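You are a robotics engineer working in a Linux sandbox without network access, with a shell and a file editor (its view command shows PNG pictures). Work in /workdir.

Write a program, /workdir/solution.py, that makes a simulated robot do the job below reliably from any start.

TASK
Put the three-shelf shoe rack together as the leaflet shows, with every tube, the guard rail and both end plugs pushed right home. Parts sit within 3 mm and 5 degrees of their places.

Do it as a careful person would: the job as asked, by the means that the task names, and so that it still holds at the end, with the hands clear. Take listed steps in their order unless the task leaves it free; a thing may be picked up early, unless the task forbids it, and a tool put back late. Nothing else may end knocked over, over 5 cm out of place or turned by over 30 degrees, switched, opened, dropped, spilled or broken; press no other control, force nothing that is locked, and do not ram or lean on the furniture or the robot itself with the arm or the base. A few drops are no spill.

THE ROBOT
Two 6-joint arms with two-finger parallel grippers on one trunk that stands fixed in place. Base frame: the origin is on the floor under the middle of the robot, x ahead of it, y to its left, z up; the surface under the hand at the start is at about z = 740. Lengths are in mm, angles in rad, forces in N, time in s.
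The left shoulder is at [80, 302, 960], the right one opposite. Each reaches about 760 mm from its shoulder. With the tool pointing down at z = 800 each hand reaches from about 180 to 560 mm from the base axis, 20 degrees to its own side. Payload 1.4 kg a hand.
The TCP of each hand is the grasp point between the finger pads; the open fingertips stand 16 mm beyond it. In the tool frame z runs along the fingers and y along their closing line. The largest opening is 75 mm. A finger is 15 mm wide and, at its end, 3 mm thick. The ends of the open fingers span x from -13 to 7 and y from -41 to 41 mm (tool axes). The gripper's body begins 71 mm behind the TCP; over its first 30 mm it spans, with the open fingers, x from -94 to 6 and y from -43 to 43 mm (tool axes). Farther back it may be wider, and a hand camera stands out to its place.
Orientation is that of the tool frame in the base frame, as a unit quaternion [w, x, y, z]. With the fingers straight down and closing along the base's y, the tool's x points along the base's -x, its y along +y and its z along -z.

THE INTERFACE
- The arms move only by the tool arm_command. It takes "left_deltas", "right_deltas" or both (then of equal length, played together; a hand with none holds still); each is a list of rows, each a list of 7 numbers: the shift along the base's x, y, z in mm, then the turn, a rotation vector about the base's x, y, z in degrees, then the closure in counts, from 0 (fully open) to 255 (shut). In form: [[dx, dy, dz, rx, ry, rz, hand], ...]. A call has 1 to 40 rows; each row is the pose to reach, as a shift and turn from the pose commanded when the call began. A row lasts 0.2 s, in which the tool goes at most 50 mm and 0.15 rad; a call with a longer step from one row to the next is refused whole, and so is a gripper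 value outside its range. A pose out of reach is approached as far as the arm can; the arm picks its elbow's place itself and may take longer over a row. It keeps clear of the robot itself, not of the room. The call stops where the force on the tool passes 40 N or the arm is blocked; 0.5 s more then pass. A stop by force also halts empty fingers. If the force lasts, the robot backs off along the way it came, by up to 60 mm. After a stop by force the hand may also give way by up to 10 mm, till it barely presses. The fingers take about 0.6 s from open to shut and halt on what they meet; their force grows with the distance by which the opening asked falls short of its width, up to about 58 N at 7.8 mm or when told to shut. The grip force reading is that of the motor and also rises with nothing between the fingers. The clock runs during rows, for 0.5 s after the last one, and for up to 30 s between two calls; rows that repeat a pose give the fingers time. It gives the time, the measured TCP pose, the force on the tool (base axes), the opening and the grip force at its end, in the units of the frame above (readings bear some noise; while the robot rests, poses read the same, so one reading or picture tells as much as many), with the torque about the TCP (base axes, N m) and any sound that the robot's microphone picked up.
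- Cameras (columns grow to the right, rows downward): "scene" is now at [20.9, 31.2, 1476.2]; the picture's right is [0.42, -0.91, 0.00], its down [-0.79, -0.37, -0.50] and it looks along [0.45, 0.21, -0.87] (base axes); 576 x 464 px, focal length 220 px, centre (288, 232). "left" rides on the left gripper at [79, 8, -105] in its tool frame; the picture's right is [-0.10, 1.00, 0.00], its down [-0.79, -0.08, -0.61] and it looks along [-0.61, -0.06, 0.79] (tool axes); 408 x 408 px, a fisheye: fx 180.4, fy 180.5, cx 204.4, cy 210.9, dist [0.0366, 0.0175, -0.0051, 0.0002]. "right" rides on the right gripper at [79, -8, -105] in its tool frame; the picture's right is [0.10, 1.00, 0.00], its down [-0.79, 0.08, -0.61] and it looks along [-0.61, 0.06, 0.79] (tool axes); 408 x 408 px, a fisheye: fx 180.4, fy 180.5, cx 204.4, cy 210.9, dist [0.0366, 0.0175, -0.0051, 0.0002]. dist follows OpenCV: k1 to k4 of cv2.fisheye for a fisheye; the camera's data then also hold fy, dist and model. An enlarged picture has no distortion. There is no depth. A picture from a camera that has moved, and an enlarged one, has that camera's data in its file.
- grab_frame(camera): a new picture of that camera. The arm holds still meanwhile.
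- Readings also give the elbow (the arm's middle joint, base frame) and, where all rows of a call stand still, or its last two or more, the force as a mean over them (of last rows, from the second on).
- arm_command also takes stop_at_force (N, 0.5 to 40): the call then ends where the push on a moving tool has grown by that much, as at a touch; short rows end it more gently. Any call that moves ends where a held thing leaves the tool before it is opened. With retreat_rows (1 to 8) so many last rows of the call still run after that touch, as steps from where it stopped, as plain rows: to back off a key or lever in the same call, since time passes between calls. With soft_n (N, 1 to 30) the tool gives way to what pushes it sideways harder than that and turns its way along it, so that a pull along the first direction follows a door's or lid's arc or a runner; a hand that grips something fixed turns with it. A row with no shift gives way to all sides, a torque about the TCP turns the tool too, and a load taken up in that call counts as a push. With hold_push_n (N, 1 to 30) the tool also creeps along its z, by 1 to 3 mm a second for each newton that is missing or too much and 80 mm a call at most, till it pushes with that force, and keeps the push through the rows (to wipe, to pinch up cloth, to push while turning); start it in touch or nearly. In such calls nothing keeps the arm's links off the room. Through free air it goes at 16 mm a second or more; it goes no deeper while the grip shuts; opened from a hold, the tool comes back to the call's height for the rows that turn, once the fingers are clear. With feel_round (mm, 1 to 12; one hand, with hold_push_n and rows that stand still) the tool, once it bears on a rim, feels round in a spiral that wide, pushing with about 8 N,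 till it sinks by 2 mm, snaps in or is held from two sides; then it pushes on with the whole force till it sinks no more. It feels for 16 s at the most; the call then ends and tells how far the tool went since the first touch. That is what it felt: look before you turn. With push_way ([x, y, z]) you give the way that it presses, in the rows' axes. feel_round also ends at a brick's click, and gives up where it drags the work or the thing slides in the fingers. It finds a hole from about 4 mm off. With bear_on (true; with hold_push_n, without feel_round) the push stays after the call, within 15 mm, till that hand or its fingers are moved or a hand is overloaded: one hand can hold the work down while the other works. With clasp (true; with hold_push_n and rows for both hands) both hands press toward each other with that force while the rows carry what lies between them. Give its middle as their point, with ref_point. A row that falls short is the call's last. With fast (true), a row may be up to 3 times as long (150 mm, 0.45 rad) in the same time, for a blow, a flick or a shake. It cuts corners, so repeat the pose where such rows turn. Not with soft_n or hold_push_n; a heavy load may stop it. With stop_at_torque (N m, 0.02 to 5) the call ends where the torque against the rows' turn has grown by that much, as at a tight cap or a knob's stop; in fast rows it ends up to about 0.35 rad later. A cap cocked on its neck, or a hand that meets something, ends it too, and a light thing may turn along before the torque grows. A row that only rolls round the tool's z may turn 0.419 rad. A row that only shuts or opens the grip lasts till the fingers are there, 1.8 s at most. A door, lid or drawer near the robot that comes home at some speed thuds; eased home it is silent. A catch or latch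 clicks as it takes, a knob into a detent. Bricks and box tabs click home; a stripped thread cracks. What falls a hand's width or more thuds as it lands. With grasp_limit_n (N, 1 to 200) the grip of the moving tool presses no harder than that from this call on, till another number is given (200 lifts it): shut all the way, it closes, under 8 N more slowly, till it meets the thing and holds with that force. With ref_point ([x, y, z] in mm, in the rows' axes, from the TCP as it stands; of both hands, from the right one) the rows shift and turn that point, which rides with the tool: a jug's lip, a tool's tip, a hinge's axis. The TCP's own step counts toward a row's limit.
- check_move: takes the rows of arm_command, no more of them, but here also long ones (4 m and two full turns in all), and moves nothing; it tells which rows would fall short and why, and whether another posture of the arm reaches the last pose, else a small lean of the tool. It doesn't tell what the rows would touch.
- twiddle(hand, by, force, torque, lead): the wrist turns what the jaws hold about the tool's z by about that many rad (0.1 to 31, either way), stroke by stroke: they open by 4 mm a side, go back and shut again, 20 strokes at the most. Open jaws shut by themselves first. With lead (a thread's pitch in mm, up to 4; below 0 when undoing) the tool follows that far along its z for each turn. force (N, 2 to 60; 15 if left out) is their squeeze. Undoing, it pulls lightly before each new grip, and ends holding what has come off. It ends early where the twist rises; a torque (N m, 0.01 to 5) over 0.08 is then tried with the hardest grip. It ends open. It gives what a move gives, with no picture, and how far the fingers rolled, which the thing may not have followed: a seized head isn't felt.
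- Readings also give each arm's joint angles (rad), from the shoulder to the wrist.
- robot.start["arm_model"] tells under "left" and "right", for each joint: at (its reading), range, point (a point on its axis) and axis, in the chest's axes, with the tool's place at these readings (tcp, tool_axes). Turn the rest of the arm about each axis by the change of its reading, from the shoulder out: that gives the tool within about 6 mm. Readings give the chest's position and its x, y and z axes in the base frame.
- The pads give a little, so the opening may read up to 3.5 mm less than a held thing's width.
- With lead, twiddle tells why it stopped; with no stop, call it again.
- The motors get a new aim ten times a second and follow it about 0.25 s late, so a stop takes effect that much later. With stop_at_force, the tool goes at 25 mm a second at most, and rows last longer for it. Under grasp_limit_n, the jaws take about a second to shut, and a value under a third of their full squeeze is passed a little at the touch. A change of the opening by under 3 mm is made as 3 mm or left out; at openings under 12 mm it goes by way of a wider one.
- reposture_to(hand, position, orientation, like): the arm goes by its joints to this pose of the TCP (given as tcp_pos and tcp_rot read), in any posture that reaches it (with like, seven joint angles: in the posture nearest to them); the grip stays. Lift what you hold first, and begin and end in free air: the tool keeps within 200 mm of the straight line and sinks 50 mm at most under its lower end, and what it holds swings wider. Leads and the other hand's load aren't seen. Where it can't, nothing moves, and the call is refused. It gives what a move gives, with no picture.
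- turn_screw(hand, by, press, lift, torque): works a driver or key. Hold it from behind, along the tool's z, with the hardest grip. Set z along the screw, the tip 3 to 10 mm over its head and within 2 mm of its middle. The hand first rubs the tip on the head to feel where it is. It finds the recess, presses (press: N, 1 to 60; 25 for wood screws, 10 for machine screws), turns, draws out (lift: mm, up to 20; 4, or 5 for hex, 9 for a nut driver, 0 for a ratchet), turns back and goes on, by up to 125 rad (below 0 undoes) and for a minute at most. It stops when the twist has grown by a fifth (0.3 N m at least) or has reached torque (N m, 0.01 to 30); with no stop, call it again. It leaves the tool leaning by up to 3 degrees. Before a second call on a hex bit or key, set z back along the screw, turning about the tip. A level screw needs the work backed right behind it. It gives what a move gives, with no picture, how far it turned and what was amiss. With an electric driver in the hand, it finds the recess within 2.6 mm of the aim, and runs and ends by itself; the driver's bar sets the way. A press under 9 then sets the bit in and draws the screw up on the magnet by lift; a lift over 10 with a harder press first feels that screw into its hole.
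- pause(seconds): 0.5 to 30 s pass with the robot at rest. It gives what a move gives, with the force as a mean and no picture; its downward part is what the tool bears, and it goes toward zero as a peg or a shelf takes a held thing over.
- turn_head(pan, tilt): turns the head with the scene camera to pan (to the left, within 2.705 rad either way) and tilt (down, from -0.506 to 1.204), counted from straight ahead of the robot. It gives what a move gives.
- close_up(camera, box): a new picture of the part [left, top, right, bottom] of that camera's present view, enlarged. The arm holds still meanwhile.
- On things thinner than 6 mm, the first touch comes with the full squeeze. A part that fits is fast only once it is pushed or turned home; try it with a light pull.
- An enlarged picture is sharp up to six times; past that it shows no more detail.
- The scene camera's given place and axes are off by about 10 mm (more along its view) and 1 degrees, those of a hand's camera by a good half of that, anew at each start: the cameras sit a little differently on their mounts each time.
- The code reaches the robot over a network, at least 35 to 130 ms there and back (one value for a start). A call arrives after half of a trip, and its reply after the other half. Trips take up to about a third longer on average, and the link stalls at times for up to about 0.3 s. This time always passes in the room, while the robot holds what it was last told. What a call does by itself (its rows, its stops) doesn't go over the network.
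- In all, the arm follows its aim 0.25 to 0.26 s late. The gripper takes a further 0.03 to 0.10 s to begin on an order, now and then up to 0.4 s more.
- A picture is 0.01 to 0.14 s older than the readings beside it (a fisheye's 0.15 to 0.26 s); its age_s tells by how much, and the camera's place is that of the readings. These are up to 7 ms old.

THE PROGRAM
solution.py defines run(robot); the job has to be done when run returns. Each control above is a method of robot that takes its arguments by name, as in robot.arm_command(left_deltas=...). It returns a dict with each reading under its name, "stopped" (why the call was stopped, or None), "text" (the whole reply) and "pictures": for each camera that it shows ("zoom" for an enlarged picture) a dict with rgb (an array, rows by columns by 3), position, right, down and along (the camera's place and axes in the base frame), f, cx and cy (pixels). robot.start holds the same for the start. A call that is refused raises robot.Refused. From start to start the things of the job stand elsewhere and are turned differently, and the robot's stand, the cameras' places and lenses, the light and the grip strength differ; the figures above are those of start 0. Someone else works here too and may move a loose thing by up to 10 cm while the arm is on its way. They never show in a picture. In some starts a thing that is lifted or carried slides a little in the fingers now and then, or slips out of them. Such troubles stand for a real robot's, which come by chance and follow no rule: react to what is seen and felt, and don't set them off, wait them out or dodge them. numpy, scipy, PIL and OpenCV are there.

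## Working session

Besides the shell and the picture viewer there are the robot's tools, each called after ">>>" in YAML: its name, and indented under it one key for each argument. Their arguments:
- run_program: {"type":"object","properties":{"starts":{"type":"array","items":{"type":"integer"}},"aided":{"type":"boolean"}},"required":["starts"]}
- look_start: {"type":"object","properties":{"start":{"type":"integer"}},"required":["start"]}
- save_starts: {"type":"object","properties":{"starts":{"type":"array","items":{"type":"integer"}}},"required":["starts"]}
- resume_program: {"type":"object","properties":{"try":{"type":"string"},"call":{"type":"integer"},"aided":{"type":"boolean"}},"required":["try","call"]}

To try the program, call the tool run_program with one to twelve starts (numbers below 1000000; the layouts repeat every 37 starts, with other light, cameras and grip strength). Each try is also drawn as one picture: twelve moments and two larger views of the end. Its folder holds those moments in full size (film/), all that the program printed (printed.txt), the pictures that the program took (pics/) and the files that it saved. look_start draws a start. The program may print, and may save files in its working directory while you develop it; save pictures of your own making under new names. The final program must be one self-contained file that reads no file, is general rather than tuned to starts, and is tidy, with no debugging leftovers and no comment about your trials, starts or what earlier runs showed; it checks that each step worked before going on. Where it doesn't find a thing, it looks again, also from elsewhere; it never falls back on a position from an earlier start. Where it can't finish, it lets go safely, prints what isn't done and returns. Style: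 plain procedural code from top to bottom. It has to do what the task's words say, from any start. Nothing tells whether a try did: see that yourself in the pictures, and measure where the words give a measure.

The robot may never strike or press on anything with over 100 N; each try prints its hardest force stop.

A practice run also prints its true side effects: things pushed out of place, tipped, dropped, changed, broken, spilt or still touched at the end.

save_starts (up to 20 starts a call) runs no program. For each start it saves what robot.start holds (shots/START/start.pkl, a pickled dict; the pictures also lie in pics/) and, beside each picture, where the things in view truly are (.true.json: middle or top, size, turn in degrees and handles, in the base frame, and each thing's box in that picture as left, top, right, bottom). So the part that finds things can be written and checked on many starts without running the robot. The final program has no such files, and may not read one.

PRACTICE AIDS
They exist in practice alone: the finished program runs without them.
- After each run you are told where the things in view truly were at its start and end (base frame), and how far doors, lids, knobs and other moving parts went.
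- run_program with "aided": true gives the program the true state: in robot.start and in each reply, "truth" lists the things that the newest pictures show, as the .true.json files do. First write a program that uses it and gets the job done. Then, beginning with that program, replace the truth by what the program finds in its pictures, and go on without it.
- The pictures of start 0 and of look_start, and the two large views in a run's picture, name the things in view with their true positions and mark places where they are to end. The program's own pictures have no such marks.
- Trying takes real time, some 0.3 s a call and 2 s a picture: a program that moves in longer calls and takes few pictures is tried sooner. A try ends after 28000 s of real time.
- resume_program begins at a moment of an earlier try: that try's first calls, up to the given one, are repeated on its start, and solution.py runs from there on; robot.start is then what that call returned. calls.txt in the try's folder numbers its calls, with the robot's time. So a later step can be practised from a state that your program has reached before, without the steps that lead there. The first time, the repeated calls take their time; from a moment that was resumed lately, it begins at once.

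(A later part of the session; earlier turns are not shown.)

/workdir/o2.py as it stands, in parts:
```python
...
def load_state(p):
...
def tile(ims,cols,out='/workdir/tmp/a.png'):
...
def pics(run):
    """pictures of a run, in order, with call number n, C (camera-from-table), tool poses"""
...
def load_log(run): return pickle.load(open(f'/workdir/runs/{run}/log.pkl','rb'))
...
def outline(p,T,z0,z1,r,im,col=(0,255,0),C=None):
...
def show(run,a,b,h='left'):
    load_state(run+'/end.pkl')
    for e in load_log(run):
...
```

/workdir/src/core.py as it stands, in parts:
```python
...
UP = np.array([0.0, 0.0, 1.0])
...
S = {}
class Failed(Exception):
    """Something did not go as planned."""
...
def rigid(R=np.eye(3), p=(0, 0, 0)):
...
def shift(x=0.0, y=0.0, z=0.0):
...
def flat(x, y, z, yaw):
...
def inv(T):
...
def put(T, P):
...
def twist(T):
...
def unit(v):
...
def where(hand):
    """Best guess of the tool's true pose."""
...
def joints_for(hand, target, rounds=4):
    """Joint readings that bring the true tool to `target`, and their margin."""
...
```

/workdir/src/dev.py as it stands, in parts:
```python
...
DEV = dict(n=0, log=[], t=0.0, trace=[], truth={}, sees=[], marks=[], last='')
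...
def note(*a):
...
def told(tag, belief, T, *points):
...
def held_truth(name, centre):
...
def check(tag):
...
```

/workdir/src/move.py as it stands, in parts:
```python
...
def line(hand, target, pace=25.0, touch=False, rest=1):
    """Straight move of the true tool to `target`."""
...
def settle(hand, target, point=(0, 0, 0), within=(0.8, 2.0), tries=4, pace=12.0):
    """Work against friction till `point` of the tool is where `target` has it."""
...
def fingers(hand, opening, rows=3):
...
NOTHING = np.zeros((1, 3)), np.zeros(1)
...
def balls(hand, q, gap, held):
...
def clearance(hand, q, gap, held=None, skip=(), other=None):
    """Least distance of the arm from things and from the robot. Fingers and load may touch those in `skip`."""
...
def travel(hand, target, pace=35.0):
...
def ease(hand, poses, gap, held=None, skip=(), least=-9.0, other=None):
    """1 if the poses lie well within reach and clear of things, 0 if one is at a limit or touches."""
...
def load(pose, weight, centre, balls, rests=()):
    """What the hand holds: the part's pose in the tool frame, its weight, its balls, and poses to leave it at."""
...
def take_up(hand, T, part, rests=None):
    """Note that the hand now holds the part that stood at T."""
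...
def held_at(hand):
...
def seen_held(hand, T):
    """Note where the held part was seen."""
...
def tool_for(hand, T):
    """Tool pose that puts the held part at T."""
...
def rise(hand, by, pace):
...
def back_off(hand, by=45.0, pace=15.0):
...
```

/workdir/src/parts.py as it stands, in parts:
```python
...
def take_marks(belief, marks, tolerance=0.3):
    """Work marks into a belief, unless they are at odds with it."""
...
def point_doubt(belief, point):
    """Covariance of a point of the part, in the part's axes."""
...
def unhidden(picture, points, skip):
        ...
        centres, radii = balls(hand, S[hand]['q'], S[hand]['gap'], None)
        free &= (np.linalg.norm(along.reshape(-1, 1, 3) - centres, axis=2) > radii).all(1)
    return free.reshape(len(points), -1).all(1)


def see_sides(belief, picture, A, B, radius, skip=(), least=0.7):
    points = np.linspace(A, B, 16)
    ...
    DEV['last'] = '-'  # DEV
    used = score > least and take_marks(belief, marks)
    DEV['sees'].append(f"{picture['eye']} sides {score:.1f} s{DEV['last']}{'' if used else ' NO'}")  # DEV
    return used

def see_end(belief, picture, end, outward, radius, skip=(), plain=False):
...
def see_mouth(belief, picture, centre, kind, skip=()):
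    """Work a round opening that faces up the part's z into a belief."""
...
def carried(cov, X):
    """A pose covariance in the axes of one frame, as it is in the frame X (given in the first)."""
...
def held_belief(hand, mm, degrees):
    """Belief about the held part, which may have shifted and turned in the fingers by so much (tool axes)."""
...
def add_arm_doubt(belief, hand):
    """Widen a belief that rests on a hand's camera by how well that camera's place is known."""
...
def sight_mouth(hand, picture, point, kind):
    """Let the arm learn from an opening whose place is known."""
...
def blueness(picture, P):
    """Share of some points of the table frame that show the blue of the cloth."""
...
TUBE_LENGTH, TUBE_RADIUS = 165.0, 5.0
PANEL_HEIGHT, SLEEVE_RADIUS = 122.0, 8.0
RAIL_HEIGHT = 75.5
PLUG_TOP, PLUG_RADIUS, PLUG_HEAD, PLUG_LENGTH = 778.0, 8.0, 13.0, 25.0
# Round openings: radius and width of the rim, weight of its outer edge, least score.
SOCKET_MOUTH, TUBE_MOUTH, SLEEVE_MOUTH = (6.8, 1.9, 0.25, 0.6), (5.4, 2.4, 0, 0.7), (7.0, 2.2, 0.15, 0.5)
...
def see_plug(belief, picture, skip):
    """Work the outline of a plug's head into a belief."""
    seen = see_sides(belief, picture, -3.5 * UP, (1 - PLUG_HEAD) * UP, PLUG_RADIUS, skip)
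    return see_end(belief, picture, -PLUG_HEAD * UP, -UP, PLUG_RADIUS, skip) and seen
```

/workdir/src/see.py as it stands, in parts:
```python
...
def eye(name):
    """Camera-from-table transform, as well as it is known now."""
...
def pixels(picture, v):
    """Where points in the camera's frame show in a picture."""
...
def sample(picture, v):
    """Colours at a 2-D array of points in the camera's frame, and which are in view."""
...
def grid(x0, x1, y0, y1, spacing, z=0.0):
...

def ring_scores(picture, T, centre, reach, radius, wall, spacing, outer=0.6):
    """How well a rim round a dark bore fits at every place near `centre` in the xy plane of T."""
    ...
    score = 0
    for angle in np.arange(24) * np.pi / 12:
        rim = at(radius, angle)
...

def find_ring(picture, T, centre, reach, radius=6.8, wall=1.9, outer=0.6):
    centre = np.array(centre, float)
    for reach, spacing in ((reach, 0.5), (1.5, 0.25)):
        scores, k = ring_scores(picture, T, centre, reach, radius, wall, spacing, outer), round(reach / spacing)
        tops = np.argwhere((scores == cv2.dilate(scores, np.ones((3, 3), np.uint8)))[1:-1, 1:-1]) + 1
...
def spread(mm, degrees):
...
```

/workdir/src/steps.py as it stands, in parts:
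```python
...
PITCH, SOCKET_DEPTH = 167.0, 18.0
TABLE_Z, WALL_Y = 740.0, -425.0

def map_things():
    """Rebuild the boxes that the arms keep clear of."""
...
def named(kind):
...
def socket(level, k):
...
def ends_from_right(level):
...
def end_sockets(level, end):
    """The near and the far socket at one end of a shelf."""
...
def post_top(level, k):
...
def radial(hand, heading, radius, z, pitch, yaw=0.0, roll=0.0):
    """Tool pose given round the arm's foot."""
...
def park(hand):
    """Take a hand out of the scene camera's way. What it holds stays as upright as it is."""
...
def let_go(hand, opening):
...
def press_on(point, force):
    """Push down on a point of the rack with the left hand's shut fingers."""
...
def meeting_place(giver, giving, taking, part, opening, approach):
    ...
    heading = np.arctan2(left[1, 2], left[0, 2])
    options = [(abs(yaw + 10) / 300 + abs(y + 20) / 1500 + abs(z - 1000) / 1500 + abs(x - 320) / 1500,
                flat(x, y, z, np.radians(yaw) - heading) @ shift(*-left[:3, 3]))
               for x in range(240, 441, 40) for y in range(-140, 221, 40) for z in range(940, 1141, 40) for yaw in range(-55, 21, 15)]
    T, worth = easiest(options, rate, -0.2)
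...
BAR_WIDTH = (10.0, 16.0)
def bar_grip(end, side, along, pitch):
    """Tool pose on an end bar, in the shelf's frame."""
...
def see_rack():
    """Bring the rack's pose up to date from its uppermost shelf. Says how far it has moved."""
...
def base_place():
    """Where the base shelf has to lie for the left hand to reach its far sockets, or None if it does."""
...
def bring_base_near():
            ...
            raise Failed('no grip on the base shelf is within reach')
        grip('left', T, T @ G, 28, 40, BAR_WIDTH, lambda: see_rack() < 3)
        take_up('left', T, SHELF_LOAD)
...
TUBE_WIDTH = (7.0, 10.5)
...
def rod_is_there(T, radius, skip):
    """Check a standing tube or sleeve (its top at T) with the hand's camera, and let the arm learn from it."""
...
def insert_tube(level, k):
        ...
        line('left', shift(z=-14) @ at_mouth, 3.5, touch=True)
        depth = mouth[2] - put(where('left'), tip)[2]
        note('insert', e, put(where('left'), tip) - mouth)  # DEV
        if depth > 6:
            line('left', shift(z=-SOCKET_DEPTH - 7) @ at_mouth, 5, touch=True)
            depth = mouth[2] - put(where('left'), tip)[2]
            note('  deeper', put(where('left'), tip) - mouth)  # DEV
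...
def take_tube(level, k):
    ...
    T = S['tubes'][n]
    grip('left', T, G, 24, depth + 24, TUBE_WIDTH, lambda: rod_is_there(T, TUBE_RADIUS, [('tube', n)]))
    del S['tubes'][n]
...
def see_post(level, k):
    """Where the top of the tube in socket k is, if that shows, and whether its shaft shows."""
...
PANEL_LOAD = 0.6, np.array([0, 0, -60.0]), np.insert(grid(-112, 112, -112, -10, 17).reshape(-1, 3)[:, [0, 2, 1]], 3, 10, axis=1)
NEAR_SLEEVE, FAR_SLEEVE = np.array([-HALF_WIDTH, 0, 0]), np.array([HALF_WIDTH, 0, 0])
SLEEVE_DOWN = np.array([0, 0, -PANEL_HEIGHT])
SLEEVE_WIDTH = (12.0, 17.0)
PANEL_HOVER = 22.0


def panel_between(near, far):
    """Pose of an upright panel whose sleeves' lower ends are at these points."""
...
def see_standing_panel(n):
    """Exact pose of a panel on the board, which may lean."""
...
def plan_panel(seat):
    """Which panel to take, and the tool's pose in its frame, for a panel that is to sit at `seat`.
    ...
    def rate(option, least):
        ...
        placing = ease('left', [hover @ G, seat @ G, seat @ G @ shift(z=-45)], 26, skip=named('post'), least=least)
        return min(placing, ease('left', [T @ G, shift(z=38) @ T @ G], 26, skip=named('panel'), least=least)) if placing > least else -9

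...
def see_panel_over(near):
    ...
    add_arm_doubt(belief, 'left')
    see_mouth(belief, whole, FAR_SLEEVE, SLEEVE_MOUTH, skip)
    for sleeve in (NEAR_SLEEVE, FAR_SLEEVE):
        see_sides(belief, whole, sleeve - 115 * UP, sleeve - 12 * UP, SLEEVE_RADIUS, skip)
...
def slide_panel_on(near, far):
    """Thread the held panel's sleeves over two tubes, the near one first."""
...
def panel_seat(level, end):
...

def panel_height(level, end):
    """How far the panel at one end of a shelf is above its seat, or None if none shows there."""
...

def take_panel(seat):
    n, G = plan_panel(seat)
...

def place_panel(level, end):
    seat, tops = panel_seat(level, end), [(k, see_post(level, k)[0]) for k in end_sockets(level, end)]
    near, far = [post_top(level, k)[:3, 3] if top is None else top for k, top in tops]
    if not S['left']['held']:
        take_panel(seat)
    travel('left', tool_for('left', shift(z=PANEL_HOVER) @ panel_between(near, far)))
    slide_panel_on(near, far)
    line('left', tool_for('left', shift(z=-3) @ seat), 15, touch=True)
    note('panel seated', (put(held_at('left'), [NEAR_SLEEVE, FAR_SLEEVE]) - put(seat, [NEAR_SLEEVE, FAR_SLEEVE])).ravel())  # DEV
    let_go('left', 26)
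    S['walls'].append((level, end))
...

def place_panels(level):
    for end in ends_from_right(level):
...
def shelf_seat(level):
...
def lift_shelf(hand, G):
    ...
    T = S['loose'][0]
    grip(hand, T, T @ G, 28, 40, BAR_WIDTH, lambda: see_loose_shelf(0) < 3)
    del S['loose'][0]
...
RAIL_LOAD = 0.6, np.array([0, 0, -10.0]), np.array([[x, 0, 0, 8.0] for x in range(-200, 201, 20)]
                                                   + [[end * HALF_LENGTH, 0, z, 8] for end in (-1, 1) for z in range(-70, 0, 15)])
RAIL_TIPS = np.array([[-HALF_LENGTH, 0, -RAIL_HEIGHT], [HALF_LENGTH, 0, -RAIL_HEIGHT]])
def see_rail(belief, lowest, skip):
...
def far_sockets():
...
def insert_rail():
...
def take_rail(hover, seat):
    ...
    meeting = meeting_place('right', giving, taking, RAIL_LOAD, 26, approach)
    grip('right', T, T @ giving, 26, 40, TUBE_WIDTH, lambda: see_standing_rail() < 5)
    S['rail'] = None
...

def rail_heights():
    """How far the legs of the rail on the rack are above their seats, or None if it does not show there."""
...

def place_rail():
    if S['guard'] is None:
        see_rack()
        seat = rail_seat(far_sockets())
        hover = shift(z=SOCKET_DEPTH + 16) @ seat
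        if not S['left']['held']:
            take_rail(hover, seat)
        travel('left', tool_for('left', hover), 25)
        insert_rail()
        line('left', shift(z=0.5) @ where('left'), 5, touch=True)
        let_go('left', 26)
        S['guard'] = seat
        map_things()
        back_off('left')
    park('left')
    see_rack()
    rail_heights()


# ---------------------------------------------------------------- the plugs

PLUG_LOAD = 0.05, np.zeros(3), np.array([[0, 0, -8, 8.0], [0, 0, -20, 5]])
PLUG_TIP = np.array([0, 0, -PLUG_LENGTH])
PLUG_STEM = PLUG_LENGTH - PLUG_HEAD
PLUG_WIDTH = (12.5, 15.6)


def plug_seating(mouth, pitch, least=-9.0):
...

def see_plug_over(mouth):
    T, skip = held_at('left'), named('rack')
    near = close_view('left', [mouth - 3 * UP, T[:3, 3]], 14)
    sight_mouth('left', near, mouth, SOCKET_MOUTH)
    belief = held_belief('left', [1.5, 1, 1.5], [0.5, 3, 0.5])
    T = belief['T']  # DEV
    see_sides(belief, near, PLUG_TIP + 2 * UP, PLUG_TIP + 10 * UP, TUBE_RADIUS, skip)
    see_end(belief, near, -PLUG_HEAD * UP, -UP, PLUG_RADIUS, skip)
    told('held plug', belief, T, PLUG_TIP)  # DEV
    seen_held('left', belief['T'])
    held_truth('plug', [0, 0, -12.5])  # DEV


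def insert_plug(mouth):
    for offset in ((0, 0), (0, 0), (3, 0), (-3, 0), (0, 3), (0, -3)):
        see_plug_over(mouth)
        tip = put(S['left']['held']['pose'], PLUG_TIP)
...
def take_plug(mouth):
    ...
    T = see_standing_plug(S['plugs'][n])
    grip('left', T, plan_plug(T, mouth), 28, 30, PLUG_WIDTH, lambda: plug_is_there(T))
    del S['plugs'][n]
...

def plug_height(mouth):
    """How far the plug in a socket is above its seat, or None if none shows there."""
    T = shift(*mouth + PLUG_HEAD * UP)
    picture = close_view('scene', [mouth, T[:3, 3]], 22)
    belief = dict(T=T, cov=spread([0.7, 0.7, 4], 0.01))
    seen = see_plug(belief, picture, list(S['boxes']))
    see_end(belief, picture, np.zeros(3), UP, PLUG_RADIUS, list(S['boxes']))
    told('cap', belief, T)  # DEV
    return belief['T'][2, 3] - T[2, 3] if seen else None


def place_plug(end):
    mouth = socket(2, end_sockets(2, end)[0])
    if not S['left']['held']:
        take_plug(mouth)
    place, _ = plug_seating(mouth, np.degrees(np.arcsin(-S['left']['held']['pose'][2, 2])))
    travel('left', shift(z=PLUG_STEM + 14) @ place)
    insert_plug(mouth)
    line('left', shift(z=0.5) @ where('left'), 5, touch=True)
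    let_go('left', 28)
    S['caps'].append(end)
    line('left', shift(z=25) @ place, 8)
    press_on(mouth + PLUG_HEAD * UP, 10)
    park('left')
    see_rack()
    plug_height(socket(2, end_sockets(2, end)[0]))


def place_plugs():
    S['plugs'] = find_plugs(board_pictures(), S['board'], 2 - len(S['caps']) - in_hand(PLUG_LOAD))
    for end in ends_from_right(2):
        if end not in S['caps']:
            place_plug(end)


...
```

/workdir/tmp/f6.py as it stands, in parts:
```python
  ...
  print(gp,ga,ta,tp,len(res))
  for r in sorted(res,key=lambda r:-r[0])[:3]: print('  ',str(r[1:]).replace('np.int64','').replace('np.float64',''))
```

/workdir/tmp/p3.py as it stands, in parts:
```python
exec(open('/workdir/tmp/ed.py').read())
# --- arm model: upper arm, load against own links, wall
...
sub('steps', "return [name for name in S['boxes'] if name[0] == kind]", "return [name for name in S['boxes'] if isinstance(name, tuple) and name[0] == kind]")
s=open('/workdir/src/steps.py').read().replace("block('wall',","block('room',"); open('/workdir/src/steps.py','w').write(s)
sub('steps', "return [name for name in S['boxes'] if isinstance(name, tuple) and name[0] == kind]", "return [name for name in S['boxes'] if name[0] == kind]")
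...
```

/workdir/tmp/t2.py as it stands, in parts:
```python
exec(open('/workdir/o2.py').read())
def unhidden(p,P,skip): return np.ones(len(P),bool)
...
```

```bash
cd /workdir && cat > tmp/p4.py <<'EOF'
exec(open('/workdir/tmp/ed.py').read())
# --- seeing
sub('see', "def ring_scores(picture, T, centre, reach, radius, wall, spacing, outer=0.6):", "def ring_scores(picture, T, centre, reach, radius, wall, spacing, outer, arc=1.0):")
sub('see', "for angle in np.arange(24) * np.pi / 12:", "for angle in (np.arange(24) - 11.5) * arc * np.pi / 12:")
sub('see', "def find_ring(picture, T, centre, reach, radius=6.8, wall=1.9, outer=0.6):", "def find_ring(picture, T, centre, reach, radius=6.8, wall=1.9, outer=0.6, arc=1.0):")
sub('see', "ring_scores(picture, T, centre, reach, radius, wall, spacing, outer), round", "ring_scores(picture, T, centre, reach, radius, wall, spacing, outer, arc), round")
sub('parts', "axis=2) > radii).all(1)", "axis=2) > radii + 3).all(1)")
sub('parts', "def see_sides(belief, picture, A, B, radius, skip=(), least=0.7):", "def see_sides(belief, picture, A, B, radius, skip=(), tolerance=0.3):")
sub('parts', "used = score > least and take_marks(belief, marks)\n    DEV['sees'].append(f\"{picture['eye']} sides", "used = score > 0.7 and take_marks(belief, marks, tolerance)\n    DEV['sees'].append(f\"{picture['eye']} sides")
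s=open('/workdir/src/parts.py').read()
s+='''

def see_plug_tip(belief, picture):
    """Work the rounded dark tip of a plug's stem into a belief."""
    if not picture:
        return False
    T, centre = picture['from'] @ belief['T'], (4 - PLUG_LENGTH) * UP
    view = unit(centre - inv(T)[:3, 3])
    side = unit(np.cross(UP, view))
    across = rigid(np.c_[np.cross(side, view), side, view], centre)
    reach = 2 + 3 * np.sqrt(np.linalg.eigvalsh(across[:3, :2].T @ point_doubt(belief, centre) @ across[:3, :2]).max())
    seen, score = find_ring(picture, T @ across, np.zeros(3), reach, 6.0, 2.2, 0, 0.66)
    marks = [(picture, centre, pixels(picture, put(T @ across, seen)), normal * put(T, centre)[2] / picture['f']) for normal in np.eye(2)]
    DEV['last'] = '-'  # DEV
    used = score > 0.6 and take_marks(belief, marks, 0.4)
    DEV['sees'].append(f"{picture['eye']} tip {score:.2f} {seen[:2]} s{DEV['last']}{'' if used else ' NO'}")  # DEV
    return used
'''
open('/workdir/src/parts.py','w').write(s)

# --- gripping from any side
swap('steps', 'grip', '''
def grip(hand, T, G, start, opening, width, check):
    """Go from the tool pose `start` straight to G, on the part at T, and shut the fingers on that width."""
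    S['missed'].append(T[:3, 3])
    fingers(hand, opening, 2)
    travel(hand, start)
    if not check():
        raise Failed('a part is no longer where it was')
    settle(hand, start, within=(1.2, 3))
    line(hand, G, 10, touch=True)
    if np.linalg.norm(where(hand)[:3, 3] - G[:3, 3]) < 7:
        settle(hand, G, within=(1.0, 1.2), tries=2)
        if width[0] < fingers(hand, 0) < width[1]:
            return S['missed'].pop()
    note('grip failed', S[hand]['gap'], where(hand)[:3, 3] - G[:3, 3])  # DEV
    fingers(hand, opening)
    line(hand, start, 15)
    raise Failed('the fingers do not get hold of a part')
''')
sub('steps', "grip('left', T, T @ G, 28, 40, BAR_WIDTH,", "grip('left', T, T @ G, shift(z=40) @ T @ G, 28, BAR_WIDTH,")
sub('steps', "grip('left', T, G, 24, depth + 24, TUBE_WIDTH,", "grip('left', T, G, shift(z=depth + 24) @ G, 24, TUBE_WIDTH,")
sub('steps', "grip(hand, T, T @ G, 28, 40, BAR_WIDTH,", "grip(hand, T, T @ G, shift(z=40) @ T @ G, 28, BAR_WIDTH,")
sub('steps', "grip('right', T, T @ giving, 26, 40, TUBE_WIDTH,", "grip('right', T, T @ giving, shift(z=40) @ T @ giving, 26, TUBE_WIDTH,")
sub('steps', "    grip('left', T, plan_plug(T, mouth), 28, 30, PLUG_WIDTH,", "    G = plan_plug(T, mouth)\n    grip('left', T, G, shift(z=30) @ G, 28, PLUG_WIDTH,")

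# --- panels
sub('steps', "PANEL_HOVER = 22.0\n", "PANEL_HOVER = 22.0\nSLEEVE_APPROACH = shift(z=-42)\n")
sub('steps', "ease('left', [T @ G, shift(z=38) @ T @ G], 26, skip=named('panel'), least=least))", "ease('left', [T @ G, T @ G @ SLEEVE_APPROACH, shift(z=38) @ T @ G], 22, skip=named('panel'), least=least))")
sub('steps', "    see_mouth(belief, whole, FAR_SLEEVE, SLEEVE_MOUTH, skip)\n", "")
swap('steps', 'panel_height', '''
def see_wall(level, end):
    """Pose of the panel at one end of a shelf, and for each sleeve whether it is right down round its tube."""
    T, skip = panel_seat(level, end), list(S['boxes'])
    picture = close_view('scene', put(T, [NEAR_SLEEVE, FAR_SLEEVE, NEAR_SLEEVE + SLEEVE_DOWN]), 25)
    belief = dict(T=T, cov=carried(spread([0.7, 0.7, 3], [0.3, 0.3, 2.5]), shift(HALF_WIDTH)))
    see_end(belief, picture, NEAR_SLEEVE + SLEEVE_DOWN, -UP, SLEEVE_RADIUS, skip)
    down = belief['T'][2, 3] < T[2, 3] + 4.5
    see_sides(belief, picture, 0.8 * NEAR_SLEEVE, 0.88 * FAR_SLEEVE, 1.5, skip, 0.7)
    rims = []
    for top in put(T, [NEAR_SLEEVE, FAR_SLEEVE]):
        front = flat(*top, np.arctan2(*(S['scene'][:3, 3] - top)[1::-1]))
        rims.append(blueness(picture, put(front, grid(5.5, 7.5, -3.5, 3.5, 1, 0.5))))
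    note('  rims', np.array(rims))  # DEV
    told('wall', belief, T, NEAR_SLEEVE, FAR_SLEEVE)  # DEV
    return belief['T'], [down and rim > 0.4 for rim in rims]
''')
swap('steps', 'take_panel', '''
def lift_panel(T, G, skip):
    """Take the panel at T by its near sleeve and lift it off what it stands on."""
    grip('left', T, T @ G, T @ G @ SLEEVE_APPROACH, 22, SLEEVE_WIDTH, lambda: rod_is_there(T @ shift(*NEAR_SLEEVE), SLEEVE_RADIUS, skip))
    take_up('left', T, PANEL_LOAD)
    line('left', shift(z=35) @ T @ G, 10)
    rise('left', TUBE_LENGTH - SOCKET_DEPTH + PANEL_HOVER - 35, 25)
''')
swap('steps', 'place_panel', '''
def place_panel(level, end):
    if not S['left']['held']:
        n, G = plan_panel(panel_seat(level, end))
        lift_panel(see_standing_panel(n), G, named('panel'))
        del S['panels'][n]
    for _ in range(3):
        map_things()
        near, far = [post_top(level, k)[:3, 3] if top is None else top for k, top in tops]
''')
s=open('/workdir/src/steps.py').read()
i=s.index('def place_panel(level'); j=s.index('def place_panels(')
s=s[:i]+'''def tube_tops(level, end):
    """The tops of the near and the far tube at one end of a shelf."""
    seen = [(see_post(level, k)[0], post_top(level, k)[:3, 3]) for k in end_sockets(level, end)]
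    return [planned if top is None else top for top, planned in seen]


def place_panel(level, end):
    near, far = tube_tops(level, end)
    if not S['left']['held']:
        n, G = plan_panel(panel_seat(level, end))
        lift_panel(see_standing_panel(n), G, named('panel'))
        del S['panels'][n]
    for _ in range(3):
        map_things()
        G = inv(S['left']['held']['pose'])
        travel('left', shift(z=PANEL_HOVER) @ panel_between(near, far) @ G)
        slide_panel_on(near, far)
        line('left', tool_for('left', shift(z=-3) @ panel_seat(level, end)), 15, touch=True)
        note('panel seated', (put(held_at('left'), [NEAR_SLEEVE, FAR_SLEEVE]) - put(panel_seat(level, end), [NEAR_SLEEVE, FAR_SLEEVE])).ravel())  # DEV
        let_go('left', 26)
        S['walls'].append((level, end))
        map_things()
        back_off('left')
        park('left')
        see_rack()
        T, sleeves_down = see_wall(level, end)
        if all(sleeves_down):
            return
        note('MISHAP panel is not down', sleeves_down)  # DEV
        near, far = tube_tops(level, end)
        S['walls'].remove((level, end))
        lift_panel(T, G, named('wall') + named('post'))
    raise Failed('a panel does not go over both its tubes')


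'''+s[j:]
open('/workdir/src/steps.py','w').write(s)

# --- rail
swap('steps', 'rail_heights', '''
def see_guard():
    """Pose of the rail on the rack, and whether both its legs are right down in their sockets."""
    seat = rail_seat(far_sockets())
    belief = dict(T=seat, cov=spread([1, 0.5, 5], [1, 1.5, 0.1]))
    seen = see_rail(belief, RAIL_HEIGHT - SOCKET_DEPTH - 3, list(S['boxes']))
    told('guard', belief, seat, *RAIL_TIPS)  # DEV
    return belief['T'], all(seen) and np.abs(put(belief['T'], RAIL_TIPS) - put(seat, RAIL_TIPS))[:, 2].max() < 2.5
''')
swap('steps', 'place_rail', '''
def place_rail():
    see_rack()
    lift = shift(z=SOCKET_DEPTH + 16)
    if not S['left']['held']:
        take_rail(lift @ rail_seat(far_sockets()), rail_seat(far_sockets()))
    for _ in range(3):
        G = inv(S['left']['held']['pose'])
        travel('left', lift @ rail_seat(far_sockets()) @ G, 25)
        insert_rail()
        line('left', shift(z=0.5) @ where('left'), 5, touch=True)
        let_go('left', 26)
        S['guard'] = rail_seat(far_sockets())
        map_things()
        back_off('left')
        park('left')
        see_rack()
        T, down = see_guard()
        if down:
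            return
        note('MISHAP rail is not down')  # DEV
        grip('left', T, T @ G, T @ G @ shift(z=-45), 26, TUBE_WIDTH, lambda: True)
        S['guard'] = None
        take_up('left', T, RAIL_LOAD)
        line('left', lift @ T @ G, 5)
    raise Failed('the rail does not go right down')
''')

# --- plugs
swap('steps', 'see_plug_over', '''
def see_plug_over(mouth):
    """Measure the held plug against a socket, with the hand's camera and the scene camera."""
    top = held_at('left')[:3, 3]
    near, far = close_view('left', [mouth - 3 * UP, top], 14), close_view('scene', [mouth, top], 16)
    sight_mouth('left', near, mouth, SOCKET_MOUTH)
    belief = held_belief('left', [1.5, 1, 2], [0.5, 3, 0.5])
    T = belief['T']  # DEV
    see_plug_tip(belief, near)
    see_end(belief, near, -PLUG_HEAD * UP, -UP, PLUG_RADIUS, named('rack'))
    add_arm_doubt(belief, 'left')
    see_plug_tip(belief, far)
    told('held plug', belief, T, PLUG_TIP)  # DEV
    seen_held('left', belief['T'])
    held_truth('plug', [0, 0, -12.5])  # DEV
''')
sub('steps', "for offset in ((0, 0), (0, 0), (3, 0), (-3, 0), (0, 3), (0, -3)):\n        see_plug_over", "for offset in ((0, 0), (0, 0), (2, 0), (-2, 0), (0, 2), (0, -2)):\n        see_plug_over")
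sub('steps', """        depth = mouth[2] - put(where('left'), tip)[2]
        note('insert', e, put(where('left'), tip) - mouth)  # DEV
        if depth > 4:
            return
        line('left', shift(z=14) @ at_mouth, 6)""", """        way = put(where('left'), tip) - mouth
        note('insert', e, way)  # DEV
        if way[2] < -4 and np.hypot(*way[:2]) < 5.5:
            return
        line('left', shift(z=14 - way[2]) @ where('left'), 6)
        line('left', shift(z=14) @ at_mouth, 6)""")
swap('steps', 'plug_height', '''
def plug_height(mouth):
    """How far the plug in a socket is above its seat, or None if none shows there."""
    T = shift(*mouth + PLUG_HEAD * UP)
    picture = close_view('scene', [mouth, T[:3, 3]], 22)
    belief = dict(T=T, cov=spread([0.7, 0.7, 4], 0.01))
    seen = see_plug(belief, picture, list(S['boxes']))
    head, sleeve = sample(picture, put(picture['from'], mouth + np.multiply.outer([[5, 7, 9, 11], [-14, -18, -22, -26]], UP)))[0].max(2)
    note('  dark', head, sleeve)  # DEV
    told('cap', belief, T)  # DEV
    return belief['T'][2, 3] - T[2, 3] if seen and np.median(head) < 0.6 * np.median(sleeve) else None
''')
swap('steps', 'place_plug', '''
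def place_plug(end):
    k = end_sockets(2, end)[0]
    if not S['left']['held']:
        take_plug(socket(2, k))
    place, _ = plug_seating(socket(2, k), np.degrees(np.arcsin(-S['left']['held']['pose'][2, 2])))
    travel('left', shift(z=PLUG_STEM + 14) @ place)
    insert_plug(socket(2, k))
    line('left', shift(z=0.5) @ where('left'), 5, touch=True)
    let_go('left', 28)
    line('left', shift(z=25) @ place, 8)
    height = 0
    for force in (10, 15, 22):
        press_on(socket(2, k) + (PLUG_HEAD + height) * UP, force)
        park('left')
        see_rack()
        height = plug_height(socket(2, k))
        if height is None:
            break
        if height < 2:
            return S['caps'].append(end)
    raise Failed('a plug does not sit in its socket')
''')
EOF
python3 tmp/p4.py && python3 tmp/lint.py; cat > tmp/t3.py <<'EOF'
exec(open('/workdir/o2.py').read())
def unhidden(p,P,skip): return np.ones(len(P),bool)
for run in sys.argv[1:]:
    load_state(run+'/end.pkl')
    L={e['n']:e for e in load_log(run)}; P={p['n']:p for p in pics(run)}
    for n,p in P.items():
        for tag,B,T in L[n].get('told',[]):
            DEV['trace']=[]; DEV['sees']=[]
            if tag=='held plug':
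                for q in [P[m] for m in (n-1,n) if m in P]:
                    belief=dict(T=T,cov=spread(2,1)); see_plug_tip(belief,q)
                print(run,n,DEV['sees'],B[:3,3]-T[:3,3])
            if tag=='cap':
                close_view=lambda *a:p
                h=plug_height(T[:3,3]-13*UP); print(run,n,h,*[t[6:80] for t in DEV['trace']])
            if tag=='wall':
                close_view=lambda *a:p; panel_seat=lambda *a:T
                h=see_wall(0,0); print(run,n,h[1],*[t[6:].split(' turn')[0] for t in DEV['trace']],put(h[0],FAR_SLEEVE)-put(T,FAR_SLEEVE))
EOF
python3 tmp/t3.py 040_start1 041_start39 041_start42 041_start49 | sed 's/np.True_/T/g; s/np.False_/F/g; s/  */ /g; s/scene //g'
```

```text
unused local axes in own_weight
unused local centres in own_weight
unused local weights in own_weight
unused local hand in paced
unused local path in paced
unused local skip in clearance
unused local inward in detours
unused local skip in in_sight
unused local way in draw_away
unused local x in lambda
unused local x in lambda
unused local x in lambda
unused local x in lambda
unused local skip in unhidden
unused local seen in see_mouth
unused local allowed in find_tubes
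unused local x0 in find_plugs
unused local x1 in find_plugs
unused local y0 in find_plugs
unused local y1 in find_plugs
unused local kind in named
unused local R in park
unused local x0 in board_pictures
unused local x1 in board_pictures
unused local y in board_pictures
unused local sd in learn_arms
unused local point in press_on
unused local rest in hand_over
unused local spare in hand_over
unused local depth in tube_seating
unused local pitch in tube_seating
unused local top in tube_seating
unused local out in tube_seating
unused local view in tube_seating
unused local skip in see_standing_panel
unused local wanted in plan_panel
unused local grips in plan_panel
unused local pitch in plug_seating
unused local out in plug_seating
unused local view in plug_seating
unused local name in truth
unused globals ['_copy', 'go_on', 'job', 'knobs', 'run', 'state', 'tr', 'trt']
040_start1 493 ['left tip 1.00 [ 2.17 -2.44] s3', 'tip 1.00 [2.27 0.42] s1'] [-0.83 -1.55 0.83]
040_start1 526 ['left tip 1.00 [ 0.76 -2.57] s2', 'tip 1.00 [2.28 1.47] s2'] [ 0.19 -1.04 0.62]
041_start39 192 [T, T] rims [0.83 0.96] wall end 3.3 s0|sides 1.9 s2 [ 0.15 -0.51 1.06]
041_start39 218 [T, T] rims [0.96 0.79] wall end 3.1 s0|sides 1.4 s0 [ 0.15 -1.29 0.64]
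041_start39 377 [T, F] rims [0.96 0. ] wall end 2.6 s0|sides 2.0 s7 [ -0.14 -14.42 1.46]
041_start39 422 [T, T] rims [1. 0.71] wall end 3.5 s0|sides 1.3 s17 [ 0.19 -2.33 1.52]
041_start39 538 ['left tip 1.00 [ 1.22 -1.34] s1'] [ 0.3 -0.7 1.05]
041_start39 542 ['left tip 1.00 [ 1.89 -0.38] s1'] [ 0.1 -0.11 -0.09]
041_start39 547 ['left tip 1.00 [1.14 0.05] s0'] [ 0.19 -0.05 -0.03]
041_start39 552 ['left tip 1.00 [ 1.84 -0.48] s1'] [ 0.06 -0.01 -0.08]
041_start39 566 None dark [185.73 240.86 238.79 236.71] [205.19 205.1 196.07 187.58] cap sides 0.9 s61 NO|end 2.8 s0 turn [ 0. -0. 0.] moved [0.0
041_start39 575 ['left tip 1.00 [ 1.61 -0.44] s1'] [-0.12 1.2 0.08]
041_start39 580 ['left tip 1.00 [1.02 0.71] s0'] [-0. 0.2 -0.03]
041_start39 584 ['left tip 1.00 [1.13 0.92] s1'] [ 0.03 0. -0. ]
041_start39 598 -0.19739564856490688 dark [68.57 83.19 69.05 71.42] [227.59 220.07 217.13 206.04] cap sides 2.0 s1|end 4.0 s0 turn [ 0. -0. 0.] moved [ 0.06 -
041_start42 200 [T, T] rims [0.83 1. ] wall end 2.8 s0|sides 2.0 s1 [0.14 0.24 1.48]
041_start42 229 [T, T] rims [1. 0.83] wall end 3.6 s0|sides 1.5 s2 [ 0.06 -0.58 0.79]
041_start42 364 [T, T] rims [0.92 1. ] wall end 3.4 s0|sides 2.2 s4 [0.16 0.33 1.05]
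041_start42 388 [T, T] rims [0.92 0.71] wall end 3.8 s0|sides 1.4 s25 NO [0.05 0.01 2.03]
041_start42 484 ['left tip 1.00 [0.67 0.82] s0'] [0.59 0.27 1.1 ]
041_start42 498 0.45243002971551505 dark [91.77 68.83 59.09 59.66] [202.97 201.16 193.02 186.01] cap sides 2.3 s1|end 3.9 s0 turn [-0. -0. 0.] moved [ 0.08 -
041_start42 507 ['left tip 1.00 [ 1.22 -0.42] s0'] [0.07 0.48 0.27]
041_start42 523 -0.09050880025847619 dark [57.71 71.98 61.25 63.74] [204.87 203.9 195.77 187.29] cap sides 2.3 s1|end 3.9 s0 turn [0. 0. 0.] moved [ 0.14 -0.0
041_start49 200 [T, T] rims [0.96 0.96] wall end 3.1 s0|sides 1.9 s1 [ 0.14 -0.43 1.19]
041_start49 228 [T, T] rims [1. 0.96] wall end 3.5 s0|sides 1.4 s5 [ 0.11 -1.65 0.57]
041_start49 377 [T, T] rims [1. 1.] wall end 3.0 s1|sides 2.2 s5 [ 0.18 -1.07 2.55]
041_start49 402 [T, T] rims [1. 0.75] wall end 3.6 s1|sides 1.3 s10 [ 0.19 -3.91 2.04]
```

```bash
cd /workdir && sed -i 's/reach, 6.0, 2.2, 0, 0.66)/reach, 5.5, 1.1, 0, 0.66)/' src/parts.py && cat > tmp/t4.py <<'EOF'
exec(open('/workdir/o2.py').read())
def unhidden(p,P,skip): return np.ones(len(P),bool)
ims=[]
for run in sys.argv[1:]:
    load_state(run+'/end.pkl')
    L={e['n']:e for e in load_log(run)}; P={p['n']:p for p in pics(run)}
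    for n,p in P.items():
        for tag,B,T in L[n].get('told',[]):
            DEV['trace']=[]; DEV['sees']=[]
            if tag=='held plug' and n not in (542,547,552,580,584):
                for q in [P[m] for m in (n-1,n) if m in P]:
                    belief=dict(T=T,cov=spread(2,0.1))
                    if q['eye']=='left':
                        see_sides(belief, q, PLUG_TIP + 3 * UP, PLUG_TIP + 10 * UP, 5, []); see_end(belief, q, -PLUG_HEAD * UP, -UP, PLUG_RADIUS, []); belief['cov']=spread(2,0.1)
                    see_plug_tip(belief,q)
                    X=belief['T']; im=q['rgb'].copy(); outline(q,X,-13,-25,5,im); u=pixels(q,put(q['C']@X,PLUG_TIP+6*UP)).astype(int); r=int(14*q['f']/put(q['C']@X,PLUG_TIP)[2])
                    ims.append(cv2.resize(im[max(0,u[1]-r):u[1]+r,max(0,u[0]-r):u[0]+r],(180,180)))
                print(run,n,[s for s in DEV['sees'] if 'tip' in s])
tile(ims,8)
EOF
python3 tmp/t4.py 040_start1 041_start39 041_start42 | sed 's/  */ /g'
```

```text
040_start1 493 ['left tip 1.00 [ 2.09 -0.25] s1', 'scene tip 0.99 [3.15 0.62] s2']
040_start1 526 ['left tip 1.00 [ 2.11 -0.09] s1', 'scene tip 1.00 [3.01 1.15] s3']
041_start39 538 ['left tip 1.00 [2.05 0.15] s1']
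041_start39 575 ['left tip 1.00 [ 1.82 -0.01] s1']
041_start42 484 ['left tip 1.00 [1.62 0.35] s1']
041_start42 507 ['left tip 1.00 [ 2.04 -0.1 ] s1']
```

View /workdir/tmp/a.png

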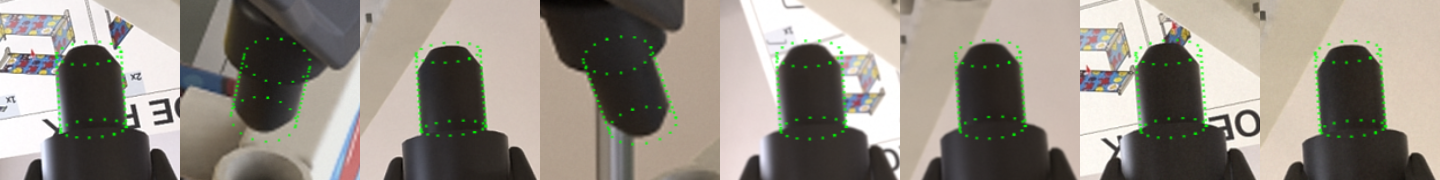

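```bash
cd /workdir && sed -i 's/PLUG_TOP, PLUG_RADIUS, PLUG_HEAD, PLUG_LENGTH = 778.0, 8.0, 13.0, 25.0/PLUG_TOP, PLUG_RADIUS, PLUG_HEAD, PLUG_LENGTH = 778.0, 8.0, 11.0, 25.0/; s/seen = see_sides(belief, picture, -3.5 \* UP, (1 - PLUG_HEAD) \* UP/seen = see_sides(belief, picture, -2 * UP, (1 - PLUG_HEAD) * UP/' src/parts.py && sed -i 's/np.multiply.outer(\[\[5, 7, 9, 11\]/np.multiply.outer([[3, 5, 7, 9]/' src/steps.py && python3 tmp/t3.py 041_start39 041_start42 | grep dark | sed 's/  */ /g' && cat > tmp/f11.py <<'EOF'
# plans of all steps in four layouts (x shift against start 7)
exec(open('/workdir/o2.py').read())
import time
class Done(Exception): pass
def stop(*a): raise Done
lift_shelf=grip=stop
def see_rack(): return 0
def see_loose_shelf(n): return 0
def see_standing_rail(): return 0
what=sys.argv[1]
for dx in [int(a) for a in sys.argv[2:]] or (50,0,-50,-100):
    load_state('041_start42/ready.pkl'); DEV['trace']=[]
    for h,hd in (('left',80),('right',0)): S[h]['q']=reach(h,radial(h,hd,270,1060,55))
    for kind in ('panels','tubes','loose','rack'): S[kind]=[shift(x=dx)@T for T in S[kind]]
    S['rail']=shift(x=dx)@S['rail']; S['board']=np.array(S['board'])+[dx,dx,0,0]; S['work']=np.array(S['work'])+[dx,dx,0,0]
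    pl=base_place()
    if pl is not None: S['rack']=[pl]
    map_things(); print('layout',dx,S['rack'][0][:2,3])
    def attempt(tag,f,*a):
        t=time.time(); DEV['trace']=[]; r=None
        try: r=f(*a)
        except Failed as e: note('FAILED',e)
        except Done: pass
        if tag in what: print('  ',tag,round(time.time()-t,1),*[l[7:] for l in DEV['trace']])
        return r
    for level in (0,1):
        for k in [k for end in ends_from_right(level) for k in end_sockets(level, end)[::-1]]:
            r=attempt('t',plan_tube,level,k) if 't' in what else None
            del S['tubes'][r[0] if r else int(np.argmax([T[1,3] for T in S['tubes']]))]; S['posts'].append((level,k)); map_things()
        for end in ends_from_right(level):
            r=attempt('p',plan_panel,panel_seat(level,end)) if 'p' in what else None
            del S['panels'][r[0] if r else 0]; S['walls'].append((level,end)); map_things()
        seat=shelf_seat(level+1)
        if 's' in what: attempt('s',take_shelf,shift(z=SOCKET_DEPTH+30)@seat,seat)
        S['rack'].append(seat); del S['loose'][0]; map_things()
    seat=rail_seat(far_sockets())
    if 'r' in what: attempt('r',take_rail,shift(z=34)@seat,seat)
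    S['rail']=None; S['guard']=seat; map_things()
    if 'g' in what:
      for y in (180,260):
        for end in ends_from_right(2): attempt('g',plan_plug,shift(*put(S['true'],[309+dx,y,778])),socket(2,end_sockets(2,end)[0]))
EOF
python3 tmp/f11.py psrg | sed 's/  */ /g'
```

```text
041_start39 566 None dark [154.76 185.73 240.86 238.79] [205.19 205.1 196.07 187.58] cap scene sides 0.9 s51 NO|scene end 2.8 s0 turn [-0. -0. 0.] moved [0.0
041_start39 598 -0.20005986565524836 dark [51.1 68.57 83.19 69.05] [227.59 220.07 217.13 206.04] cap scene sides 2.0 s1|scene end 4.0 s0 turn [ 0. -0. 0.] moved [ 0.06 -
041_start42 498 0.4546726555297482 dark [51.68 91.77 68.83 59.09] [202.97 201.16 193.02 186.01] cap scene sides 2.2 s1|scene end 3.9 s0 turn [-0. -0. -0.] moved [ 0.08 -
041_start42 523 -0.08990013472862302 dark [46.81 57.71 71.98 61.25] [204.87 203.9 195.77 187.29] cap scene sides 2.2 s2|scene end 3.9 s0 turn [0. 0. 0.] moved [ 0.14 -0.0
layout 50 [633.26 291.89]
 p 1.3 plan panel 3 55.00 -6.00 [-114.96 0.09 -11.77] 0.18
 p 0.0 plan panel 2 50.00 0.00 [-114.1 0. -13. ] 0.95
 s 1.5 FAILED neither hand can take the shelf
 p 0.3 plan panel 1 20.00 -15.00 [-117.5 0.91 -11.72] 0.73
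 p 0.4 plan panel 0 25.00 -6.00 [-115.45 0.14 -34.37] 0.22
 s 3.8 fetch [-211.4 72. -7. -2.03 2.03 0.36] 0.87 [-211.4 -60. -7. -1.52 1.52 0.97] 25.00 0.88 meeting [240. 20. 940.] 20.00 0.12
 r 0.2 rail grips [0. 0. 0. 1.57 0. 0. ] 0.63 [-125. 0. 0.] 50.00 0.76 meeting [ 360. -20. 1020.] -10.00 0.96
 g 0.1 plan plug 36 0.96
 g 0.2 plan plug 36 0.92
 g 0.2 plan plug 36 0.90
 g 0.2 plan plug 36 0.90
layout 0 [583.26 291.89]
 p 0.6 plan panel 3 60.00 -6.00 [-114.85 0.08 -11.7 ] 0.70
 p 0.0 plan panel 2 50.00 0.00 [-114.1 0. -13. ] 0.95
 s 1.2 shelf grip [-211.4 0. -7. -1.82 1.82 0.66] 50.00 0.47
 p 0.3 plan panel 1 30.00 -15.00 [-117.24 0.84 -11.12] 0.77
 p 0.5 plan panel 0 30.00 -6.00 [-115.39 0.14 -34.25] 0.49
 s 3.9 fetch [-211.4 72. -7. -2.03 2.03 0.36] 0.87 [-211.4 -60. -7. -1.58 1.58 0.91] 30.00 0.89 meeting [240. 20. 940.] 5.00 0.27
 r 0.2 rail grips [0. 0. 0. 1.75 0. 0. ] 1.00 [-140. 0. 0.] 60.00 0.77 meeting [ 360. -20. 1020.] -10.00 0.96
 g 0.2 plan plug 45 0.91
 g 0.2 plan plug 45 0.84
 g 0.2 plan plug 45 0.91
 g 0.2 plan plug 42 0.91
layout -50 [552.06 291.89]
 p 0.2 plan panel 3 65.00 0.00 [-114.1 0. -13. ] 0.86
 p 0.0 plan panel 2 50.00 0.00 [-114.1 0. -13. ] 0.95
 s 0.5 shelf grip [-211.4 -10. -7. -1.87 1.87 0.59] 55.00 0.90
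 p 0.2 plan panel 1 30.00 -11.00 [-116.44 0.45 -11.62] 0.81
 p 0.5 plan panel 0 35.00 -6.00 [-115.32 0.13 -49.14] 0.58
 s 3.5 fetch [-211.4 72. -7. -2.03 2.03 0.36] 0.87 [-211.4 -60. -7. -1.64 1.64 0.86] 35.00 0.91 meeting [240. 20. 940.] 5.00 -0.05
 r 0.1 rail grips [0. 0. 0. 1.75 0. 0. ] 1.00 [-125. 0. 0.] 60.00 0.79 meeting [ 360. -20. 1020.] -10.00 0.96
 g 0.1 plan plug 48 0.93
 g 0.1 plan plug 48 0.93
 g 0.1 plan plug 48 0.89
 g 0.1 plan plug 48 0.89
layout -100 [502.06 345.81]
 p 0.1 plan panel 3 65.00 0.00 [-114.1 0. -13. ] 0.86
 p 0.0 plan panel 2 50.00 0.00 [-114.1 0. -13. ] 0.95
 s 0.5 shelf grip [-211.4 -10. -7. -1.87 1.87 0.59] 55.00 0.90
 p 0.2 plan panel 1 40.00 -6.00 [-115.24 0.12 -34.04] 0.84
 p 0.5 plan panel 0 40.00 -6.00 [-115.24 0.12 -61.04] 0.08
 s 0.8 FAILED neither hand can take the shelf
 r 0.3 rail grips [0. 0. 0. 1.75 0. 0. ] 1.00 [-110. 0. 0.] 60.00 -1.30 meeting [320. 20. 980.] 5.00 0.91
 g 0.4 plan plug 48 0.71
 g 0.4 plan plug 48 0.71
 g 0.4 plan plug 51 0.03
 g 0.4 plan plug 51 0.03
```

```bash
cd /workdir && sed -i 's/TABLE_Z, WALL_Y = 740.0, -425.0/TABLE_Z, WALL_Y = 740.0, -460.0/; s/for y in range(-140, 221, 40) for z in range(940, 1141, 40)/for y in range(-80, 101, 20) for z in range(940, 1101, 40)/; s/abs(y + 20) \/ 1500/abs(y) \/ 1500/' src/steps.py && python3 tmp/f11.py s 50 0 -50 | sed 's/  */ /g'; cat > tmp/f12.py <<'EOF'
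src=open('/workdir/tmp/f11.py').read()
src=src.replace("if 's' in what: attempt","if level==0: dbg(seat)\n        if 0: attempt")
def dbg(seat):
    T=S['loose'][0]; hover=shift(z=48)@seat; print(twist(T))
    R=[]
    for end in (-1,1):
      for along in range(-70,80,10):
        for pitch in range(15,76,5):
            G=bar_grip(end,np.sign(seat[0,1]),along,pitch); r=[]
            for P,skip in ((hover@G,()),(seat@G,()),(T@G,[('loose',0),'table']),(shift(z=60)@T@G,[('loose',0),'table'])):
                q,m=joints_for('left',P,2); c=clearance('left',q,28,None,skip); r.append((round(min(m/.12,c/18),2),S['nearest'] if c/18<m/.12 else ('joint',q.round(2))))
            R.append((min(x[0] for x in r),end,along,pitch,min(r,key=lambda x:x[0]),[x[0] for x in r]))
    for r in sorted(R,key=lambda r:-r[0])[:6]: print(r)
exec(src)
EOF
python3 tmp/f12.py x 50 | sed 's/np.float64//g; s/np.int64//g; s/  */ /g'
```

```text
layout 50 [633.26 291.89]
 s 1.0 FAILED neither hand can take the shelf
 s 3.2 fetch [-211.4 72. -7. -2.03 2.03 0.36] 0.87 [-211.4 -60. -7. -1.52 1.52 0.97] 25.00 0.88 meeting [280. 20. 940.] -10.00 0.39
layout 0 [583.26 291.89]
 s 1.2 shelf grip [-211.4 0. -7. -1.82 1.82 0.66] 50.00 0.47
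 s 3.2 fetch [-211.4 72. -7. -2.03 2.03 0.36] 0.87 [-211.4 -60. -7. -1.58 1.58 0.91] 30.00 0.89 meeting [280. 20. 940.] -10.00 0.36
layout -50 [552.06 291.89]
 s 0.5 shelf grip [-211.4 -10. -7. -1.87 1.87 0.59] 55.00 0.90
 s 3.3 fetch [-211.4 72. -7. -2.03 2.03 0.36] 0.87 [-211.4 -60. -7. -1.64 1.64 0.86] 35.00 0.91 meeting [320. 0. 940.] -10.00 0.07
layout 50 [633.26 291.89]
[532.69 749.61 778. 0. -0. 0.06]
((-0.27), -1, -30, 50, ((-0.27), ('joint', array([-0.42, 1.04, 0.34, 1.12, 1.33, -0.37]))), [(-0.27), (1.48), (-0.18), (0.81)])
((-0.29), -1, -10, 45, ((-0.29), ('board', (17))), [(0.08), (1.46), (-0.29), (1.01)])
((-0.3), -1, -30, 45, ((-0.3), ('board', (17))), [(1.42), (1.53), (-0.3), (0.19)])
((-0.3), -1, -20, 45, ((-0.3), ('board', (17))), [(0.76), (1.53), (-0.3), (0.55)])
((-0.36), -1, 0, 30, ((-0.36), ('board', (17))), [(1.71), (0.11), (-0.36), (1.11)])
((-0.41), -1, 0, 35, ((-0.41), ('board', (17))), [(2.36), (0.26), (-0.41), (1.25)])
```

```bash
cd /workdir && cat > tmp/f13.py <<'EOF'
src=open('/workdir/tmp/f11.py').read()
src=src.replace("class Done","""
_mp=meeting_place
def meeting_place(giver,giving,taking,part,opening,approach):
    T=_mp(giver,giving,taking,part,opening,approach)
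    L=load(inv(giving),*part)
    for P in (T@giving,T@giving@shift(z=-40)):
        q,m=joints_for(giver,P,2); note('| giver',round(m/.12,2),round(clearance(giver,q,opening,L,['other arm'],NOTHING)/18,2),S['nearest'])
    other=balls(giver,joints_for(giver,T@giving,2)[0],opening,None)
    for P in (T@taking,T@approach):
        q,m=joints_for('left',P,2); note('| taker',round(m/.12,2),round(clearance('left',q,opening,other=other)/18,2),S['nearest'])
    return T
class Done""")
exec(src)
EOF
python3 tmp/f13.py s 0 -50 | sed 's/np.float64//g; s/np.int64//g; s/  */ /g'
```

```text
layout 0 [583.26 291.89]
 s 1.1 shelf grip [-211.4 0. -7. -1.82 1.82 0.66] 50.00 0.47
 s 2.9 fetch [-211.4 72. -7. -2.03 2.03 0.36] 0.87 [-211.4 -60. -7. -1.58 1.58 0.91] 30.00 0.89 meeting [280. 20. 940.] -10.00 0.36 | giver 2.22 0.47 ('right of the work', (116)) | giver 1.06 1.25 ('room', (121)) | taker 5.82 0.44 ('other arm', (30)) | taker 5.74 0.80 ('other arm', (27))
layout -50 [552.06 291.89]
 s 0.5 shelf grip [-211.4 -10. -7. -1.87 1.87 0.59] 55.00 0.90
 s 3.1 fetch [-211.4 72. -7. -2.03 2.03 0.36] 0.87 [-211.4 -60. -7. -1.64 1.64 0.86] 35.00 0.91 meeting [320. 0. 940.] -10.00 0.07 | giver 1.05 0.41 ('room', (121)) | giver 0.19 0.54 ('room', (121)) | taker 7.03 0.11 ('other arm', (30)) | taker 6.90 0.66 ('other arm', (28))
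```

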